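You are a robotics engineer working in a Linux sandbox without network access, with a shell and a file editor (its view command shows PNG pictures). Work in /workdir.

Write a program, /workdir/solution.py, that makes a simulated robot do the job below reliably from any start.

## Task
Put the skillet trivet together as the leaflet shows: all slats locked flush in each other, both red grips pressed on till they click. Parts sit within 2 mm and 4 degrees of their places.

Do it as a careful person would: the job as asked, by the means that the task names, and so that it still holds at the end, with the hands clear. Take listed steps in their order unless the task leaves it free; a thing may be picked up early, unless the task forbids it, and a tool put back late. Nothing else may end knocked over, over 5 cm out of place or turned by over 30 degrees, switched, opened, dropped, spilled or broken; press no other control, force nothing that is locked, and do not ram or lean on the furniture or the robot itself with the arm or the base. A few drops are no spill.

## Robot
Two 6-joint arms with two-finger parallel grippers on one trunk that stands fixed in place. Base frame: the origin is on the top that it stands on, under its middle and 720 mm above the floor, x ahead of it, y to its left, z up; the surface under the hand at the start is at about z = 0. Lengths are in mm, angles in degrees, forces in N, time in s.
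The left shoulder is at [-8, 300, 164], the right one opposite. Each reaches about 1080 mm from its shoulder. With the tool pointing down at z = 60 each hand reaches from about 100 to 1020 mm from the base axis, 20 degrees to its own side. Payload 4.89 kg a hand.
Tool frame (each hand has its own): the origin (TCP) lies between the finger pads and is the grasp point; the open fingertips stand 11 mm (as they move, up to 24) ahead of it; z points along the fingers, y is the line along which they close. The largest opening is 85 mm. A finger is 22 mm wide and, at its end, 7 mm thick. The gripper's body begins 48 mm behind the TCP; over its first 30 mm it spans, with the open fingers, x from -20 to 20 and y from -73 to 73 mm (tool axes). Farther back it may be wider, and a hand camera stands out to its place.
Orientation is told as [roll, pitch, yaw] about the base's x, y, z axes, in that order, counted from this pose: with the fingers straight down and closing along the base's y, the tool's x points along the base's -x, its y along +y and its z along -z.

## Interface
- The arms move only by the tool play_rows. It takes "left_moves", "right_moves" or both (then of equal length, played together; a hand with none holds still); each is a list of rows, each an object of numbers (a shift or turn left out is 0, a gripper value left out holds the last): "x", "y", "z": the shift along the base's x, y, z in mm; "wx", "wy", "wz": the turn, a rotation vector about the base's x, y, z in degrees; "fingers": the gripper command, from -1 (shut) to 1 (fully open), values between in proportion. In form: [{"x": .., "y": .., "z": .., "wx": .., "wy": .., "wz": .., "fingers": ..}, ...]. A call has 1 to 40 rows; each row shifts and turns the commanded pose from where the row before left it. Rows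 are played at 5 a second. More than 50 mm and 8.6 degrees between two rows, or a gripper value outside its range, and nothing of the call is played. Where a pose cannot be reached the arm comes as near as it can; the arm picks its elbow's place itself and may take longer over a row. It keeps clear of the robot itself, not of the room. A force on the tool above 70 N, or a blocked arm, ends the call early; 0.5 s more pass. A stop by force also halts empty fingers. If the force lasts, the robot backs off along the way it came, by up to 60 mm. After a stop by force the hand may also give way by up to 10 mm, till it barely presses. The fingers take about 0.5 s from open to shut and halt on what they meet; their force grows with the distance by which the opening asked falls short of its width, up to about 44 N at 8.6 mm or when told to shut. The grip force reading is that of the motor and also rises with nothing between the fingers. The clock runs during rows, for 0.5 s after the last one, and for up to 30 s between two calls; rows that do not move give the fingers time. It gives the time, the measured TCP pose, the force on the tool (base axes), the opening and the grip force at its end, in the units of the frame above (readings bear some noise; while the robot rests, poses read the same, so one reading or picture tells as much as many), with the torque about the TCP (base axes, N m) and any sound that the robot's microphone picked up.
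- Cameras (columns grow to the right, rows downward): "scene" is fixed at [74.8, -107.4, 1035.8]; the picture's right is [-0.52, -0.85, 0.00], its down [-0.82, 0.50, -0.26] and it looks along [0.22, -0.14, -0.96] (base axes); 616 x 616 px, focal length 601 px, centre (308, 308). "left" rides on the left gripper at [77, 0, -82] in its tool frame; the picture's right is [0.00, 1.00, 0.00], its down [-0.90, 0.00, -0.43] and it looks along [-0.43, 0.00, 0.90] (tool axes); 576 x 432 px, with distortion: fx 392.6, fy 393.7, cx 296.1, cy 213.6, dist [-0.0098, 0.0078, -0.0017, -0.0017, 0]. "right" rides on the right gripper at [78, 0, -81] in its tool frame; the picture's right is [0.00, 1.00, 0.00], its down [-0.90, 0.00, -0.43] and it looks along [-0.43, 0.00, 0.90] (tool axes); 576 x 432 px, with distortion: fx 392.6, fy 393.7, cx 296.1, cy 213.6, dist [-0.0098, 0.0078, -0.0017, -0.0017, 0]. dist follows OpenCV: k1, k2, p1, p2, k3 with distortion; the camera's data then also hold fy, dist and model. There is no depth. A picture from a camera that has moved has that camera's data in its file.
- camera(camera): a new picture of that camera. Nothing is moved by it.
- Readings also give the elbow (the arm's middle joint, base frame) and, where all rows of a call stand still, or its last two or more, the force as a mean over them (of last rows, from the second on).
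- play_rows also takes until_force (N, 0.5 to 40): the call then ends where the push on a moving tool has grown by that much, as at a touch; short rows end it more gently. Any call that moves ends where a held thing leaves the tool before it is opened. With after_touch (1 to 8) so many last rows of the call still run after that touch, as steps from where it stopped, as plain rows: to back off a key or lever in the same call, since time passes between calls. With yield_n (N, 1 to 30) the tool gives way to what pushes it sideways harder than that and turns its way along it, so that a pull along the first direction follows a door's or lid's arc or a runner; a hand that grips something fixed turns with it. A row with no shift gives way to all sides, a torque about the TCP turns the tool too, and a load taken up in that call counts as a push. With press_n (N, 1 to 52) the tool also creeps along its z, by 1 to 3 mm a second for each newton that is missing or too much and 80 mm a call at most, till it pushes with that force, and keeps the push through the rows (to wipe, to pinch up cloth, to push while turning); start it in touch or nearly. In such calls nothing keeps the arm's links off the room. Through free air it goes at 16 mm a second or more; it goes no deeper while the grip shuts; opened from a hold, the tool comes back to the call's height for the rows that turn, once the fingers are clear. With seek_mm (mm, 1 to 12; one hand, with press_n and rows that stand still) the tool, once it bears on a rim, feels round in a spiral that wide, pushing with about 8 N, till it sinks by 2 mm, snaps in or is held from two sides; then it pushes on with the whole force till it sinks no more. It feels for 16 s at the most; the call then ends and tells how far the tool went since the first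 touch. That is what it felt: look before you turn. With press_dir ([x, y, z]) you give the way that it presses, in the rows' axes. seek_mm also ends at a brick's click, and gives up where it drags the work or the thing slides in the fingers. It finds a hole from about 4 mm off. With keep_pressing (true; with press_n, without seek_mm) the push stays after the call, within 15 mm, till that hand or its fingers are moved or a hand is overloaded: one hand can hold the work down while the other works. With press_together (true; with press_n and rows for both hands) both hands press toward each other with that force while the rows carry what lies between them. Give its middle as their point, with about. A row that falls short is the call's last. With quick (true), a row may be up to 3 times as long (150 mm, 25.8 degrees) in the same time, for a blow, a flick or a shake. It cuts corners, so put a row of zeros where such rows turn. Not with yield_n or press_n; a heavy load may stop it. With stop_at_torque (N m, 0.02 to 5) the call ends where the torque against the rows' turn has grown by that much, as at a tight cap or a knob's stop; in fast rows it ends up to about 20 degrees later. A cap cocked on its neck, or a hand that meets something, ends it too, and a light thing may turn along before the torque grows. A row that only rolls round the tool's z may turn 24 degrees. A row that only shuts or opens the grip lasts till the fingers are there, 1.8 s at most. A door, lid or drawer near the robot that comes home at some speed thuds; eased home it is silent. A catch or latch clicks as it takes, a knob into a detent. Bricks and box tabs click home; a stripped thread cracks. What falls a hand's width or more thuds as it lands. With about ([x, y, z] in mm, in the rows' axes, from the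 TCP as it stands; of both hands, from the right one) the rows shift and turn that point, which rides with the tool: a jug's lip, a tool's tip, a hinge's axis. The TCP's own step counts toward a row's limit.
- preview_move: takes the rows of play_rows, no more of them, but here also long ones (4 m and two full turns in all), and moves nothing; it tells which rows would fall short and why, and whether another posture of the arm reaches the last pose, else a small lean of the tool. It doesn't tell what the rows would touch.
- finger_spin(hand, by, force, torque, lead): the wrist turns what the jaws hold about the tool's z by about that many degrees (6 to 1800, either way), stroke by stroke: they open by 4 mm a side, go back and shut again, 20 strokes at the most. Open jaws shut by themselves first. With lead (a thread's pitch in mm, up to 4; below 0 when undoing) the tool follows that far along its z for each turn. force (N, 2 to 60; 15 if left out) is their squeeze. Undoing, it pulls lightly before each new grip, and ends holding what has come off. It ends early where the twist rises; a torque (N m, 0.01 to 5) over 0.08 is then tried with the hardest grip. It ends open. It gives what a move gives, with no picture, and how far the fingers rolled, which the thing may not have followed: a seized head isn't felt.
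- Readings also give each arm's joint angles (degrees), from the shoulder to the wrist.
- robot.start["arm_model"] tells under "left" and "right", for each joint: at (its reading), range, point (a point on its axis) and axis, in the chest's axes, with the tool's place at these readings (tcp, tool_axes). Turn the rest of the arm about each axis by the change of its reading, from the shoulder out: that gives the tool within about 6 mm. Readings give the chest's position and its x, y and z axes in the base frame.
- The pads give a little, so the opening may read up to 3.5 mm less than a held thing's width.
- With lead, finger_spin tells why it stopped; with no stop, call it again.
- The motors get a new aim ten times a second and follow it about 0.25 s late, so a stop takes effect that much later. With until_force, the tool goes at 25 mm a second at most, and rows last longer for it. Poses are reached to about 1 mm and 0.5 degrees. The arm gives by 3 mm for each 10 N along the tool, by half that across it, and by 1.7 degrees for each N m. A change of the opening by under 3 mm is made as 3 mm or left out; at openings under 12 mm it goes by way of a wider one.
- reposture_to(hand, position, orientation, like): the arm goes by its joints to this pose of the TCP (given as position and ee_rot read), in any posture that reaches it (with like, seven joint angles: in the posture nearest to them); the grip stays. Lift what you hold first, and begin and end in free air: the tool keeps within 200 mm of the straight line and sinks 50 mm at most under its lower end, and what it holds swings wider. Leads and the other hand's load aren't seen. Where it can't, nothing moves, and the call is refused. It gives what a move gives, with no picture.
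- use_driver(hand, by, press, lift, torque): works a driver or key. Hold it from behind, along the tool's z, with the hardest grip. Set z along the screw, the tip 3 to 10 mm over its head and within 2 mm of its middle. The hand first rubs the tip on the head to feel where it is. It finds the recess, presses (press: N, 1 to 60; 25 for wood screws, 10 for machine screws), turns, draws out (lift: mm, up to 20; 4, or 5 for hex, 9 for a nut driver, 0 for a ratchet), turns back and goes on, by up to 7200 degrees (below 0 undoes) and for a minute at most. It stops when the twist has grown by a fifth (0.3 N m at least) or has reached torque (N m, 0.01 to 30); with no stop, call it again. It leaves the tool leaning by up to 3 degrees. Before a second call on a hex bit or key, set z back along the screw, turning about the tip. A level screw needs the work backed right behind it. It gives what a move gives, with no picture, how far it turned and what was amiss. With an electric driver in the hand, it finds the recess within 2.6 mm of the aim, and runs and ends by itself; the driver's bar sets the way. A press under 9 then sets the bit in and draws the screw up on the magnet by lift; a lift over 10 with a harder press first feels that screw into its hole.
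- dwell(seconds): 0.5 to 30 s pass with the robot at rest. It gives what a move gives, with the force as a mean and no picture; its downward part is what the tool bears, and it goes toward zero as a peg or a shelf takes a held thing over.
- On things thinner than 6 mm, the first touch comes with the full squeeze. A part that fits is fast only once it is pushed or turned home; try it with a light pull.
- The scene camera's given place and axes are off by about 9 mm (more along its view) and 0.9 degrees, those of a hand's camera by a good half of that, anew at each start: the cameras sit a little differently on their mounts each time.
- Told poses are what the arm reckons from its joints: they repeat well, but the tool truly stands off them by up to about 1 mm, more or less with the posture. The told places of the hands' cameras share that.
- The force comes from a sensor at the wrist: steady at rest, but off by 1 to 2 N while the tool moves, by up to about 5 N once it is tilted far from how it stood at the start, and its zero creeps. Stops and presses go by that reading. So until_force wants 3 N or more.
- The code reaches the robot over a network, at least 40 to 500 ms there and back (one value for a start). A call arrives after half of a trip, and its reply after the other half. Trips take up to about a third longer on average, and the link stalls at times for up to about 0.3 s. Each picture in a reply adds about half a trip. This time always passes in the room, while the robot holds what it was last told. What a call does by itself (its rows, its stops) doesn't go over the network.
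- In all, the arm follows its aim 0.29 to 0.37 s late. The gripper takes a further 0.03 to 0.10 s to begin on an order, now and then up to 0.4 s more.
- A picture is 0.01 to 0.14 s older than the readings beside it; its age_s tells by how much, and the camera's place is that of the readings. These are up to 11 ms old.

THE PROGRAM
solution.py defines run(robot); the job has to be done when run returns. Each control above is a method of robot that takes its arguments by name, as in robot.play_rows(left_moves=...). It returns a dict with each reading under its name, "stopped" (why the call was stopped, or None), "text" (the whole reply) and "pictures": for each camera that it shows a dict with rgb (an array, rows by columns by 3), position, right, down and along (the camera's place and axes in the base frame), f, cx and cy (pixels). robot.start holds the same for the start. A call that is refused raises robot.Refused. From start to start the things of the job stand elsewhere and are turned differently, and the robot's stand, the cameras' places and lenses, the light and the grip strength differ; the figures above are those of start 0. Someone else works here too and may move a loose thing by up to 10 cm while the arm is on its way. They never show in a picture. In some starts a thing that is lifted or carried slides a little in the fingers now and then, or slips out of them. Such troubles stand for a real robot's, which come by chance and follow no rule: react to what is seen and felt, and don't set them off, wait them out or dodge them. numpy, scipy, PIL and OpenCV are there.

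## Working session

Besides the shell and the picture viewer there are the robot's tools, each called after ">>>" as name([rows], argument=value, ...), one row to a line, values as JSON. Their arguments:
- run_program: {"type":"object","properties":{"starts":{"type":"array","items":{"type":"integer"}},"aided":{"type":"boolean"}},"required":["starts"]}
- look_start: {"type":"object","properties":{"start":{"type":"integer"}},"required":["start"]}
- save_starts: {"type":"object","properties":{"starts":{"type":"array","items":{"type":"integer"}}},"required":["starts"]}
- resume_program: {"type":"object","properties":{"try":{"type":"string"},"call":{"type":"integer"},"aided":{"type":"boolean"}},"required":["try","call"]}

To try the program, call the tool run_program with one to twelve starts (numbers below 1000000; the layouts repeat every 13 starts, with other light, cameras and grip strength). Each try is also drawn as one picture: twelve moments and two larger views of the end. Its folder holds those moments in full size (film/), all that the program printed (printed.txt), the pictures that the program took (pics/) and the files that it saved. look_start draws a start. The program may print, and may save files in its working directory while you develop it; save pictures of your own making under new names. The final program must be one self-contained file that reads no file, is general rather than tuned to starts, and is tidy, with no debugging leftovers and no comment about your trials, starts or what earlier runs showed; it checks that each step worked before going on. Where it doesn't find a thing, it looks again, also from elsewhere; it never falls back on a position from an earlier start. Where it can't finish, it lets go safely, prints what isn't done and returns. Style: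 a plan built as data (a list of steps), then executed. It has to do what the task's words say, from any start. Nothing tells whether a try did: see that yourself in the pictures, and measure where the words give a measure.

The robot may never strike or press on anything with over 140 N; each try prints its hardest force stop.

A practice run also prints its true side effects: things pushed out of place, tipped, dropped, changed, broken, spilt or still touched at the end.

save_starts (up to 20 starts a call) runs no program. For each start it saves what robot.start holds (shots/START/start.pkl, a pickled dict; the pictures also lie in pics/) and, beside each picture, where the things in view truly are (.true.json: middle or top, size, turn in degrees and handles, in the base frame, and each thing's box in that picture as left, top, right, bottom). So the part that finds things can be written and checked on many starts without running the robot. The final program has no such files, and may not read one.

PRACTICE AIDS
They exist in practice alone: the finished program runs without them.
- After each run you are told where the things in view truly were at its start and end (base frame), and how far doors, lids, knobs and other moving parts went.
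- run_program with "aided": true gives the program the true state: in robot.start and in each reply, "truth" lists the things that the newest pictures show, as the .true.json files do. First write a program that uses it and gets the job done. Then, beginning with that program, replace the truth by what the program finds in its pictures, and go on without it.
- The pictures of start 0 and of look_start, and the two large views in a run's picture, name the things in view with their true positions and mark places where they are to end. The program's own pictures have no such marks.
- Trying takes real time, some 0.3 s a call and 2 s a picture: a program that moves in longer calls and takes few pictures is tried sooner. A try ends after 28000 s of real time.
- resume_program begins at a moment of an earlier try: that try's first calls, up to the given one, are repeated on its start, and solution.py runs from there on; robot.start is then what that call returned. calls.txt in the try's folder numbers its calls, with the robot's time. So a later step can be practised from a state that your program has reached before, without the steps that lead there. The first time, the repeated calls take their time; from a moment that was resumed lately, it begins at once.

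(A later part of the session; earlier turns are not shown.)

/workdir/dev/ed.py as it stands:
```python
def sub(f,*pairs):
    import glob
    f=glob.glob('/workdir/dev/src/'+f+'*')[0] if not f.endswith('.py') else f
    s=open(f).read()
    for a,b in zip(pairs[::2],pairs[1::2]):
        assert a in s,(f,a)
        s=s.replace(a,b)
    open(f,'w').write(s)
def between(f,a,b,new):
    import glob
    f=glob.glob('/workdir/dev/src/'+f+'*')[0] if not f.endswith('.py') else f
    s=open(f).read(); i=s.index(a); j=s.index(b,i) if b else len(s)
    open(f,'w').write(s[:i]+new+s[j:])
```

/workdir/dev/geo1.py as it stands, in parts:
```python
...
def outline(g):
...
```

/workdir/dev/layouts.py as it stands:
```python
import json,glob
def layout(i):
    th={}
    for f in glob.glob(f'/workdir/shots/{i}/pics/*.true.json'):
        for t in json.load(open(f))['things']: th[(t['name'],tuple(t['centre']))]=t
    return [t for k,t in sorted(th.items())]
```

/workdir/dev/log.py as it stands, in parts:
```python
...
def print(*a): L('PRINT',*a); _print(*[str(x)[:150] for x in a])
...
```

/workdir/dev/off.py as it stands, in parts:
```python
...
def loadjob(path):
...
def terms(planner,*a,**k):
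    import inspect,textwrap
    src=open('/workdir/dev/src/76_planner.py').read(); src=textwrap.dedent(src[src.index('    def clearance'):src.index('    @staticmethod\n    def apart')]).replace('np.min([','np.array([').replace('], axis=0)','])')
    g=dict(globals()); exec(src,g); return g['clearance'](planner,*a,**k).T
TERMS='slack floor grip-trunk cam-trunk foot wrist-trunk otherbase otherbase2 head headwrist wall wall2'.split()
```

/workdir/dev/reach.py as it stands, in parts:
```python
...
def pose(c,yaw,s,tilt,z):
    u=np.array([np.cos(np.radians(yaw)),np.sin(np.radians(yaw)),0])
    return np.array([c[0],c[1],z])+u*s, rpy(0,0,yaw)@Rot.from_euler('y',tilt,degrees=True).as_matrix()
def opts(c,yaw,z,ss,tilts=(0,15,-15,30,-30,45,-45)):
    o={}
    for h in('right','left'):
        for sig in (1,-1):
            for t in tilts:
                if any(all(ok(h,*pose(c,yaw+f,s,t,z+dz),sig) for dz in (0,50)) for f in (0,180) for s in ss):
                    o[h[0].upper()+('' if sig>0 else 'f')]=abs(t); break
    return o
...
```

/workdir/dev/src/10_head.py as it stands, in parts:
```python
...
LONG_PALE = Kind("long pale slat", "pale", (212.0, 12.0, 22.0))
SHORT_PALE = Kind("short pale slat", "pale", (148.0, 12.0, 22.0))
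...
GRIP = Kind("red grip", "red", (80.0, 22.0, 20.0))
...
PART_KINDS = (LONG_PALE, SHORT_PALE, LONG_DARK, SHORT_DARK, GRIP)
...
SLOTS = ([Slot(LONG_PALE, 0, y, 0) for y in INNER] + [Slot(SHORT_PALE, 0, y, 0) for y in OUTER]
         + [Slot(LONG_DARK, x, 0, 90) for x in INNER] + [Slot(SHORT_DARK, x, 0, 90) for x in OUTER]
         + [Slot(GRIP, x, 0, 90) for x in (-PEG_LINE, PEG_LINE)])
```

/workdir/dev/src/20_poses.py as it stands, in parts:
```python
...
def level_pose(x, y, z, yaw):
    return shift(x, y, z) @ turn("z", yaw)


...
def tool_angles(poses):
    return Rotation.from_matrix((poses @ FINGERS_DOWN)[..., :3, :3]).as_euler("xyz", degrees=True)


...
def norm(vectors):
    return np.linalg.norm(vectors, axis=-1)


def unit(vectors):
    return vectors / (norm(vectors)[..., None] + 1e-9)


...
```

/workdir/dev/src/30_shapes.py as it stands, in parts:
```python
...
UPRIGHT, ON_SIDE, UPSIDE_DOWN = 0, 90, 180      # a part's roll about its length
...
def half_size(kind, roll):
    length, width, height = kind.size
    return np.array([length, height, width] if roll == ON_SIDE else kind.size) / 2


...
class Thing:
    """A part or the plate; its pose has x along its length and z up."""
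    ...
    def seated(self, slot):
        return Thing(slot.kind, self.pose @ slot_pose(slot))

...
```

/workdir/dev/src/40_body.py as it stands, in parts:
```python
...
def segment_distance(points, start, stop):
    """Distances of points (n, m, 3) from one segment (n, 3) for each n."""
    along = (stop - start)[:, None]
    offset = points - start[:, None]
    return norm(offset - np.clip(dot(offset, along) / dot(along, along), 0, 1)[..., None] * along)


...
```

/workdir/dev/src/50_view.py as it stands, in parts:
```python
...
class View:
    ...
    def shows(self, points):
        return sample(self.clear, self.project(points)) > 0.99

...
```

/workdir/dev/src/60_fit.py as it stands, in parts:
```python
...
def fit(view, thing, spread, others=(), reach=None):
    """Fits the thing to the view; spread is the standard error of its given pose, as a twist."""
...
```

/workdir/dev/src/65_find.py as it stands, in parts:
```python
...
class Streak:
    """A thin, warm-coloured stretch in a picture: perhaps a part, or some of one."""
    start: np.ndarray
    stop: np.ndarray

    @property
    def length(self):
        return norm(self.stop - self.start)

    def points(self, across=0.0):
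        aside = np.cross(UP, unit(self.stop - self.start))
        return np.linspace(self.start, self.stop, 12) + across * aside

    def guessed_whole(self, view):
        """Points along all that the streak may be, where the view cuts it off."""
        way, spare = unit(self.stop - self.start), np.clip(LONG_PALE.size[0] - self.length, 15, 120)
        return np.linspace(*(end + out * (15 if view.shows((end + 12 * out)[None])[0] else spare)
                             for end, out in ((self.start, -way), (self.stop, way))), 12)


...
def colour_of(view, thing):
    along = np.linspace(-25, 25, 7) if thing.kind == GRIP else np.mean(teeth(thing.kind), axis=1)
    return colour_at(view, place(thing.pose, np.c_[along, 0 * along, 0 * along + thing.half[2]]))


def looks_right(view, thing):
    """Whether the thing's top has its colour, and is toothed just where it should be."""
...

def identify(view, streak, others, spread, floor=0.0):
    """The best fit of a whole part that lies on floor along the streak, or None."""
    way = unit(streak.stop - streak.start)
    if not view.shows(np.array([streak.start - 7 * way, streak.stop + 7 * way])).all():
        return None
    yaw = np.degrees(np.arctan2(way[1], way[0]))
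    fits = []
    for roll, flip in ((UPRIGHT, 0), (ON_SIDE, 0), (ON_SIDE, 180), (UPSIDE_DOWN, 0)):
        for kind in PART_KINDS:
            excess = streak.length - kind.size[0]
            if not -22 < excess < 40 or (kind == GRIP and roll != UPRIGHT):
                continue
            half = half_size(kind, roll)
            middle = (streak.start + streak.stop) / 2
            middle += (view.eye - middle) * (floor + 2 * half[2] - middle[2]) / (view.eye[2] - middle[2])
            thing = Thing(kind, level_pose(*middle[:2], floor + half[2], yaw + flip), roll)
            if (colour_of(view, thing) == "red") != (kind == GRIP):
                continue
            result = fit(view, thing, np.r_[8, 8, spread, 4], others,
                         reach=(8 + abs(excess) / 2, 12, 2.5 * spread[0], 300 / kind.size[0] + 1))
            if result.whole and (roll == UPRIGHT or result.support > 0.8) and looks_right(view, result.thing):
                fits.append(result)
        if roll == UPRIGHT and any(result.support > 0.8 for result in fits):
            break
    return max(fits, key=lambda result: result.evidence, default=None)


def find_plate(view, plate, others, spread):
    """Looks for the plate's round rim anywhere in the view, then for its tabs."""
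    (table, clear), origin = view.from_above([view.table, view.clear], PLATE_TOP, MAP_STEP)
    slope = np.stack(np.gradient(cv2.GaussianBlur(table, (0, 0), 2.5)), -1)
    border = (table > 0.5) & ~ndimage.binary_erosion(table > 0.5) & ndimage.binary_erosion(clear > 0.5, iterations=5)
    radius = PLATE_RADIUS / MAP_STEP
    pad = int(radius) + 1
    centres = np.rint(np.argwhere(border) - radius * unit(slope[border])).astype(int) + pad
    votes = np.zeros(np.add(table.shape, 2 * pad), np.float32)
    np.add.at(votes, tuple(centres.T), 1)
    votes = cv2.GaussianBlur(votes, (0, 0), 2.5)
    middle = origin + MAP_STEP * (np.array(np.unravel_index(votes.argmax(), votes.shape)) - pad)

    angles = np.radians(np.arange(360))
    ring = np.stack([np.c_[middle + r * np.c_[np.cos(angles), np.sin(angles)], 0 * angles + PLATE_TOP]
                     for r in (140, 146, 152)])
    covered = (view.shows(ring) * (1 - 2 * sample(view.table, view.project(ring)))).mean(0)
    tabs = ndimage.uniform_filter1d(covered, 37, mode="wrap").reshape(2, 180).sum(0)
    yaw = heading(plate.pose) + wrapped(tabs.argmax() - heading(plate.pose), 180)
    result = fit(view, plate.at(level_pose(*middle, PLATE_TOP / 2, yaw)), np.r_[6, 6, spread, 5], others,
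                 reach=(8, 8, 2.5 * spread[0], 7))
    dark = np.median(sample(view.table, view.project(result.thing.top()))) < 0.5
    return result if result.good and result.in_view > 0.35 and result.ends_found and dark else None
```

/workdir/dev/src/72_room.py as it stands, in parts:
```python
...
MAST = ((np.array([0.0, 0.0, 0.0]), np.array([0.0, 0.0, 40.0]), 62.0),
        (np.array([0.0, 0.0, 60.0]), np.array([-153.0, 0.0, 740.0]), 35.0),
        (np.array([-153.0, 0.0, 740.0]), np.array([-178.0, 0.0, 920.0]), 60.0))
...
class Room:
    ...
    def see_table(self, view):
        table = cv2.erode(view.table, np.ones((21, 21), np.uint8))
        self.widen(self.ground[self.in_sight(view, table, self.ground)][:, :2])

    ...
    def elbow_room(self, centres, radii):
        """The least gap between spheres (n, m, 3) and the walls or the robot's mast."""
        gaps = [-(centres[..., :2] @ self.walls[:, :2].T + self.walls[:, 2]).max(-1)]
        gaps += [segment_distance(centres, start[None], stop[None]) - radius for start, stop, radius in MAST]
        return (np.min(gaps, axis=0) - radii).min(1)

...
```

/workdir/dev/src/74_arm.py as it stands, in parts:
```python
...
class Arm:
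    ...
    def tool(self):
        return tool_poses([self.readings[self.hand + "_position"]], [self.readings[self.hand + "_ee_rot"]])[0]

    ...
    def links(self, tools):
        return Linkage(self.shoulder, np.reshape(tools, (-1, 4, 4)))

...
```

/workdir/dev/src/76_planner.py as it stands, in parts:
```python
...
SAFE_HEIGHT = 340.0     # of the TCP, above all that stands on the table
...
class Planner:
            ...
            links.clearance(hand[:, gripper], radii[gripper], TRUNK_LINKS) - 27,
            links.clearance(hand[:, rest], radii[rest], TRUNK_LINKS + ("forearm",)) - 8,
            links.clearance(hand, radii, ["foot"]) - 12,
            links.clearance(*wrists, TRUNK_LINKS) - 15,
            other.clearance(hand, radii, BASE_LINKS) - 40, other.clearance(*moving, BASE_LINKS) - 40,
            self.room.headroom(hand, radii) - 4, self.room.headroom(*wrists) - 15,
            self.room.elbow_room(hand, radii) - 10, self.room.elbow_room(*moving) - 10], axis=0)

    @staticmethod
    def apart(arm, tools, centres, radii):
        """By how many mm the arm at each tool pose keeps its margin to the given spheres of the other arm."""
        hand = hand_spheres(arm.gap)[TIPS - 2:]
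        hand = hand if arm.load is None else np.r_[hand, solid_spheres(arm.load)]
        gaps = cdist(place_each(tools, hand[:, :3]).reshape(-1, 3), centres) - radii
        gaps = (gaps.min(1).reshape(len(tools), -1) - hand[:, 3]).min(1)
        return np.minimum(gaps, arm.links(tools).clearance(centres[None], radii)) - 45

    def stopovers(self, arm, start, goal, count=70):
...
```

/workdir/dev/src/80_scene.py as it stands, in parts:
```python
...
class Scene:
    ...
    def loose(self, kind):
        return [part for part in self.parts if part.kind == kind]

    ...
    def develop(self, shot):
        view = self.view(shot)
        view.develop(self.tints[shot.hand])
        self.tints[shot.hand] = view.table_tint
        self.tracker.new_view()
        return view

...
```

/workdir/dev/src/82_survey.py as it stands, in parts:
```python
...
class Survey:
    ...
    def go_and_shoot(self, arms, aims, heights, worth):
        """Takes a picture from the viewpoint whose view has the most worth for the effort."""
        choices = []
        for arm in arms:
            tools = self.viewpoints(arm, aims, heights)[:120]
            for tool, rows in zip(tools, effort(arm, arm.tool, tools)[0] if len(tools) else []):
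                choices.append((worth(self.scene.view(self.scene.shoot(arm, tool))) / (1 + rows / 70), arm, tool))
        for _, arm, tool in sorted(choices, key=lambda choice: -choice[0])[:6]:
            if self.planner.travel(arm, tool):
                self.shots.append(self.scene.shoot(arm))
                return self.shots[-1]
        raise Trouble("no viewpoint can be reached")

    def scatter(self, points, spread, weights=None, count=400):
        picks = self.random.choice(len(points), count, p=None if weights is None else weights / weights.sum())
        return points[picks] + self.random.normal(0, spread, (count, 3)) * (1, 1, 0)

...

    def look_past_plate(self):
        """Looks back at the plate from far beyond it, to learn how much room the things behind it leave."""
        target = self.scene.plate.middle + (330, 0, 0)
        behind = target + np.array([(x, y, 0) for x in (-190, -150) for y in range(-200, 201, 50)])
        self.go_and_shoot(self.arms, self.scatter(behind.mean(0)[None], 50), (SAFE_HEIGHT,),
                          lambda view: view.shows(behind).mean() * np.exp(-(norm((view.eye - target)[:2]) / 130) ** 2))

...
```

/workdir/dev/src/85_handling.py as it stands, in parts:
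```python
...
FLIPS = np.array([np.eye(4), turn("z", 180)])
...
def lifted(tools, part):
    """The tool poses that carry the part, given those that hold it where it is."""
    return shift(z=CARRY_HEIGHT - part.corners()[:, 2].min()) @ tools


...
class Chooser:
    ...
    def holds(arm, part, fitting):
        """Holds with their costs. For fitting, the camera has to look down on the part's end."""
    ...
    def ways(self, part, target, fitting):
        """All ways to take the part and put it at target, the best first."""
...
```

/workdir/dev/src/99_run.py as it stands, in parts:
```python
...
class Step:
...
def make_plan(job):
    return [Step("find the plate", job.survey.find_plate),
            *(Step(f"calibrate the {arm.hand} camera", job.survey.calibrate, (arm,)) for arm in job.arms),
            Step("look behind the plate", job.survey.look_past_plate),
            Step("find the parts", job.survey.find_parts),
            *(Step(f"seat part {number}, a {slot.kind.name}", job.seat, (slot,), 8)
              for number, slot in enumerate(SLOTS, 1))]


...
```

View /tmp/a.png

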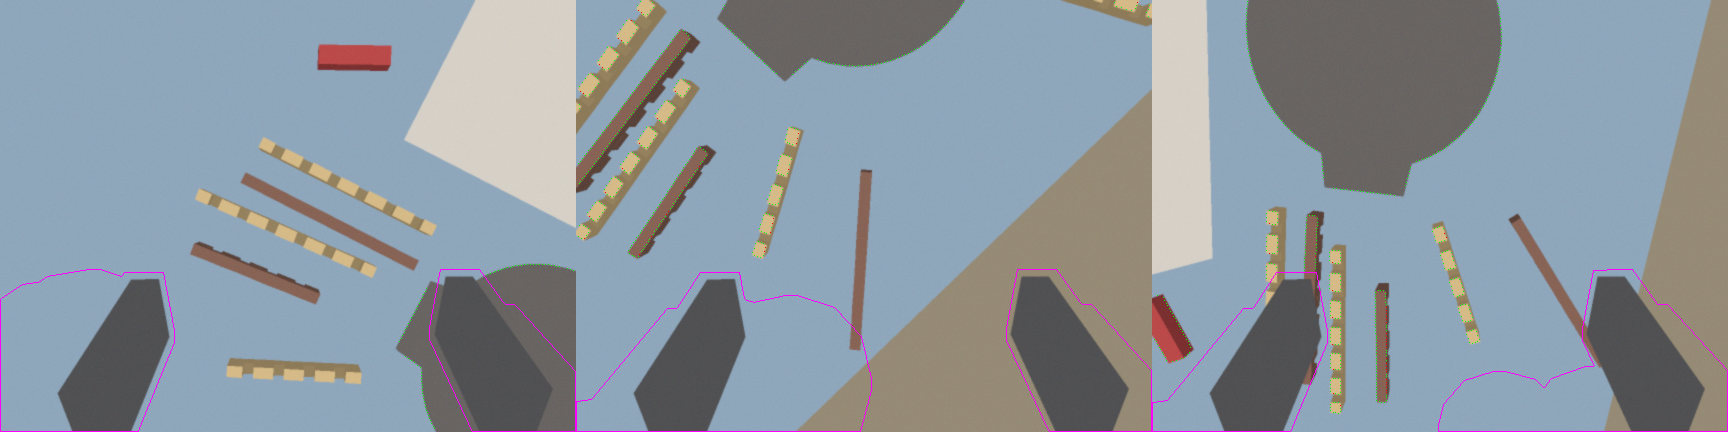

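```bash
cd /workdir && python3 - <<'E'
exec(open('/workdir/dev/ed.py').read())
between('65','def identify(','def find_plate','''def identify(view, streak, others, spread, floor=0.0):
    """The best fit of a part that lies on floor along the streak, or None. One end may be hidden if it is long."""
    way = unit(streak.stop - streak.start)
    shown = view.shows(np.array([streak.start - 7 * way, streak.stop + 7 * way]))
    if shown.sum() < (1 if streak.length > SHORT_PALE.size[0] + 28 else 2):
        return None
    yaw = np.degrees(np.arctan2(way[1], way[0]))
    fits = []
    for roll, flip in ((UPRIGHT, 0), (ON_SIDE, 0), (ON_SIDE, 180), (UPSIDE_DOWN, 0)):
        for kind in PART_KINDS:
            excess = streak.length - kind.size[0]
            if not (-22 if shown.all() else -40) < excess < (40 if shown.all() else 15) or (kind == GRIP and roll):
                continue
            half = half_size(kind, roll)
            middle = (streak.start + streak.stop) / 2 + (int(shown[1]) - int(shown[0])) * excess / 2 * way
            middle += (view.eye - middle) * (floor + 2 * half[2] - middle[2]) / (view.eye[2] - middle[2])
            thing = Thing(kind, level_pose(*middle[:2], floor + half[2], yaw + flip), roll)
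            if (colour_of(view, thing) == "red") != (kind == GRIP):
                continue
            result = fit(view, thing, np.r_[8, 8, spread, 4], others,
                         reach=(8 + abs(excess) / 2, 12, 2.5 * spread[0], 300 / kind.size[0] + 1))
            if (result.good and result.in_view > 0.6 and result.ends_found >= shown.sum()
                    and result.support > (0.8 if roll else 0.7) and looks_right(view, result.thing)):
                fits.append(result)
        if roll == UPRIGHT and any(result.support > 0.8 for result in fits):
            break
    return max(fits, key=lambda result: result.evidence, default=None)


''')
sub('60','''
    @property
    def whole(self):
        return self.good and self.support > 0.7 and self.in_view > 0.6 and self.ends_found == 2
''','')
sub('72','''    @staticmethod
    def in_sight''','''    def inside(self, points):
        """How far the points lie within the known walls."""
        return -(points[..., :2] @ self.walls[:, :2].T + self.walls[:, 2]).max(-1)

    @staticmethod
    def in_sight''','''        gaps = [-(centres[..., :2] @ self.walls[:, :2].T + self.walls[:, 2]).max(-1)]
        gaps += [segment_distance(centres, start[None], stop[None]) - radius for start, stop, radius in MAST]
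        return (np.min(gaps, axis=0) - radii).min(1)''','''        gaps = [segment_distance(centres, start[None], stop[None]) - radius for start, stop, radius in MAST]
        return (np.min(gaps + [self.inside(centres)], axis=0) - radii).min(1)''')
sub('82','''    def look_past_plate(self):''','''    def look_aside(self, arm):
        """Looks at the table on the arm's own side, to learn how much room the walls leave it."""
        points = self.room.ground[::3, ::3].reshape(-1, 3)
        points = points[(norm(points - arm.shoulder) < 620) & (points[:, 0] > -60)]
        for _ in range(2):
            points = points[self.room.inside(points) < -20]
            if len(points) < 30:
                break
            view = self.scene.develop(self.go_and_shoot(
                [arm], self.scatter(points, 150), (SAFE_HEIGHT,),
                lambda view: self.room.in_sight(view, view.clear, points).sum()))
            self.room.see_table(view)
            points = points[~self.room.in_sight(view, view.clear, points)]

    def look_past_plate(self):''','''key=lambda choice: -choice[0])[:6]:''','''key=lambda choice: -choice[0])[:40:2]:''')
sub('99','''            *(Step(f"calibrate''','''            *(Step(f"look at the room on the {arm.hand}", job.survey.look_aside, (arm,)) for arm in job.arms),
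            *(Step(f"calibrate''')
E
cat > dev/mocks.sh <<'E'
#!/bin/bash
# mocks.sh "layouts" opts...
L="$1"; shift
echo $L | tr ' ' '\n' | xargs -P2 -I{} sh -c "timeout 280 python3 /workdir/dev/mock.py {} $* > /tmp/mock{}.out 2>&1"
for i in $L; do tail -n 40 /tmp/mock$i.out | cut -c1-130 | uniq -c | sed 's/^ *//' | grep -v "put together" | tail -${T:-6}; done
E
chmod +x dev/mocks.sh; dev/mocks.sh "4 0"; grep -E "PICKED|STAGING|SURVEY" /tmp/mock4/log.txt | cut -c1-170
```

```text
8 seat part 4, a long pale slat: no arm has a free way to the part
1 Not done: seat part 4, a long pale slat; seat part 5, a short pale slat; seat part 6, a short pale slat; seat part 7, a long dark 
1 30 shots; real 34 cpu 34
1 RESULT 4 seated 3 clock 197 moved 0
2 look at the room on the left: no viewpoint can be reached
8 seat part 6, a short pale slat: no arm can bring a short pale slat to its place
1 Not done: seat part 6, a short pale slat; seat part 7, a long dark slat; seat part 8, a long dark slat; seat part 9, a long dark s
1 34 shots; real 68 cpu 68
1 RESULT 0 seated 5 clock 242 moved 0
[77|92] SURVEY done 14
[88|108] PICKED left lps(319.2,-357.5,11.0)@87.1 cost 10.4 grasp [-34.0, 0.0, 22.2, 0.0, 0.0, 0.0] open 26
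[115|144] PICKED right lps(361.9,233.7,11.0)@90.0 cost 10.1 grasp [-34.0, 0.0, 22.2, 0.0, 0.0, 0.0] open 26
[139|177] PICKED right lps(286.0,270.8,11.0)@-86.9 cost 14.5 grasp [-34.0, 0.0, 22.2, 0.0, 0.0, 0.0] open 21
```

```bash
cd /workdir && sed -n '/PRINT seat part 4/,$p' /tmp/mock4/log.txt | cut -c1-120 | head -8; grep -B6 -m1 "PRINT" /tmp/mock0/log.txt | cut -c1-130; OMP_NUM_THREADS=1 python3 - <<'E'
exec(open('dev/off.py').read())
j=loadjob('/tmp/mock4/end.pkl'); room=j.scene.room
print([ (a.hand,a.tool[:3,3]) for a in j.arms], room.outline.round().tolist())
for w in j.chooser.ways(j.scene.loose(LONG_PALE)[0],j.plate.seated(SLOTS[3]),True)[:3]:
    take=w.part.pose@w.grasp; print(w.arm.hand,w.cost,take[:3,3],tool_angles(take),w.arm.links(take).angles.round())
j=loadjob('/tmp/mock0/end.pkl'); room=j.scene.room;print(room.outline.round().tolist())
for p in j.scene.loose(SHORT_PALE):
  for arm in j.arms:
    H,c=j.chooser.holds(arm,p,False); G=(FLIPS[:,None]@H).reshape(-1,4,4); T=p.pose@G
    t=np.minimum(terms(j.planner,arm,T,26,dipping=True),terms(j.planner,arm,lifted(T,p),26,dipping=True))
    for k in t.min(1).argsort()[::-1][:4]: print(p.middle,arm.hand,T[k][:3,3].round(),tool_angles(T[k]).round(),{TERMS[i]:int(v) for i,v in enumerate(t[k]) if v<5},arm.links(T[k]).angles.round())
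E
```

```text
[154|197] PRINT seat part 4, a long pale slat: no arm has a free way to the part
[154|197]   route left [230.4, -376.4, 71.2, 0.0, 0.0, 95.0] 4 False 0.3s
[154|197]   make_way right False 0.1s
[154|197]   route left [230.4, -376.4, 71.2, 0.0, 0.0, 95.0] None True 0.2s
[154|197]   route left [230.1, -373.0, 72.7, 0.0, 10.0, 95.0] 3 False 0.0s
[154|197]   make_way right False 0.1s
[154|197]   route left [230.1, -373.0, 72.7, 0.0, 10.0, 95.0] None True 0.2s
[154|197]   route left [230.7, -379.9, 72.7, 0.0, -10.0, 95.0] 4 False 0.0s
[1|1]   l 2  [560.8, -19.1, 340.0] [0.0, 0.0, 0.0] F [0, 0, 0] gap 85.0  
[2|3]   r 4  [417.5, -453.6, 340.0] [0.0, 0.1, 0.0] F [0, 0, 0] gap 85.0  
[3|3] SHOT 0 left [560.8, -19.1, 340.0, 0.0, 0.0, -0.0]
[4|3] SHOT 1 right [417.5, -453.6, 340.0, -0.0, 0.1, -0.0]
[4|3]    plate None UNKNOWN [0. 0. 0. 0. 0. 0.] 8.0
[4|3]    plate 0.41 1.00 p(305.1,-297.6,4.0)@11.0 err[-5.9, -2.6, 0.0] known [-0.    0.26 -0.98 -0.03  0.03  0.02] 5.99
[4|3] PRINT look at the room on the left: no viewpoint can be reached
[('left', array([642.7, 208. , 380. ])), ('right', array([407.2,  -6.3, 380. ]))] [[830.0, -50.0], [740.0, 730.0], [730.0, 770.0], [670.0, 780.0], [560.0, 780.0], [500.0, 770.0], [440.0, 750.0], [420.0, 740.0], [16.0, 496.0], [-16.0, 464.0], [-300.0, 150.0], [-300.0, -150.0], [-20.0, -540.0], [740.0, -550.0], [830.0, -80.0]]
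left 11.219777856587807 [ 230.39 -376.45   33.2 ] [ 0.    0.   95.05] [[ 68.  53.  59. 112.  90. 164.]]
left 13.898265030341769 [ 230.08 -372.95   34.74] [ 0.   10.   95.05] [[ 67.  48.  71. 129.  87. 163.]]
left 16.045122728559566 [ 230.69 -379.94   34.74] [  0.   -10.    95.05] [[ 69.  60.  43.  93.  93. 165.]]
[[-50.0, -720.0], [320.0, -730.0], [330.0, -730.0], [600.0, -720.0], [690.0, -680.0], [730.0, -630.0], [740.0, -600.0], [790.0, 180.0], [740.0, 880.0], [610.0, 890.0], [580.0, 890.0], [290.0, 820.0], [210.0, 800.0], [180.0, 790.0], [-146.0, 390.0], [-300.0, 150.0], [-300.0, -150.0]]
[  69.45 -559.5    11.  ] left [ 124. -562.   29.] [ 0. 45. -3.] {'slack': -14, 'floor': -4, 'wall2': 0} [[69. 85.  0. 63. 50. 58.]]
[  69.45 -559.5    11.  ] left [ 139. -563.   31.] [ -0. -30. 177.] {'slack': -14, 'floor': 1, 'wall2': -10} [[  71.   84.    0.   72.   62. -115.]]
[  69.45 -559.5    11.  ] left [ 144. -563.   29.] [ 0. 45. -3.] {'slack': -14, 'floor': -4} [[68. 85.  0. 62. 50. 57.]]
[  69.45 -559.5    11.  ] left [ 139. -563.   31.] [ 0. 30. -3.] {'slack': -14, 'floor': 1, 'wall2': -10} [[71. 84.  0. 72. 62. 65.]]
[  69.45 -559.5    11.  ] right [ 139. -563.   31.] [ 0. 30. -3.] {'slack': -2, 'floor': 1} [[-69. -18. 159. 128. 117. -63.]]
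[  69.45 -559.5    11.  ] right [ 139. -563.   31.] [ -0. -30. 177.] {'slack': -2, 'floor': 1} [[-69. -18. 159. 128. 117. 117.]]
[  69.45 -559.5    11.  ] right [ 124. -562.   29.] [ 0. 45. -3.] {'slack': 1, 'floor': -4} [[-62.  -5. 155. 123. 127. -49.]]
[  69.45 -559.5    11.  ] right [ 144. -563.   29.] [ 0. 45. -3.] {'slack': 4, 'floor': -4} [[-58.  -3. 152. 120. 125. -45.]]
```

```bash
cd /workdir && wc -l dev/src/*.py
```

```text
   57 dev/src/10_head.py
   84 dev/src/20_poses.py
  195 dev/src/30_shapes.py
   93 dev/src/40_body.py
  105 dev/src/50_view.py
  131 dev/src/60_fit.py
  154 dev/src/65_find.py
  100 dev/src/70_track.py
   82 dev/src/72_room.py
  122 dev/src/74_arm.py
  147 dev/src/76_planner.py
  121 dev/src/80_scene.py
  164 dev/src/82_survey.py
  123 dev/src/85_handling.py
  189 dev/src/90_job.py
   41 dev/src/99_run.py
 1908 total
```

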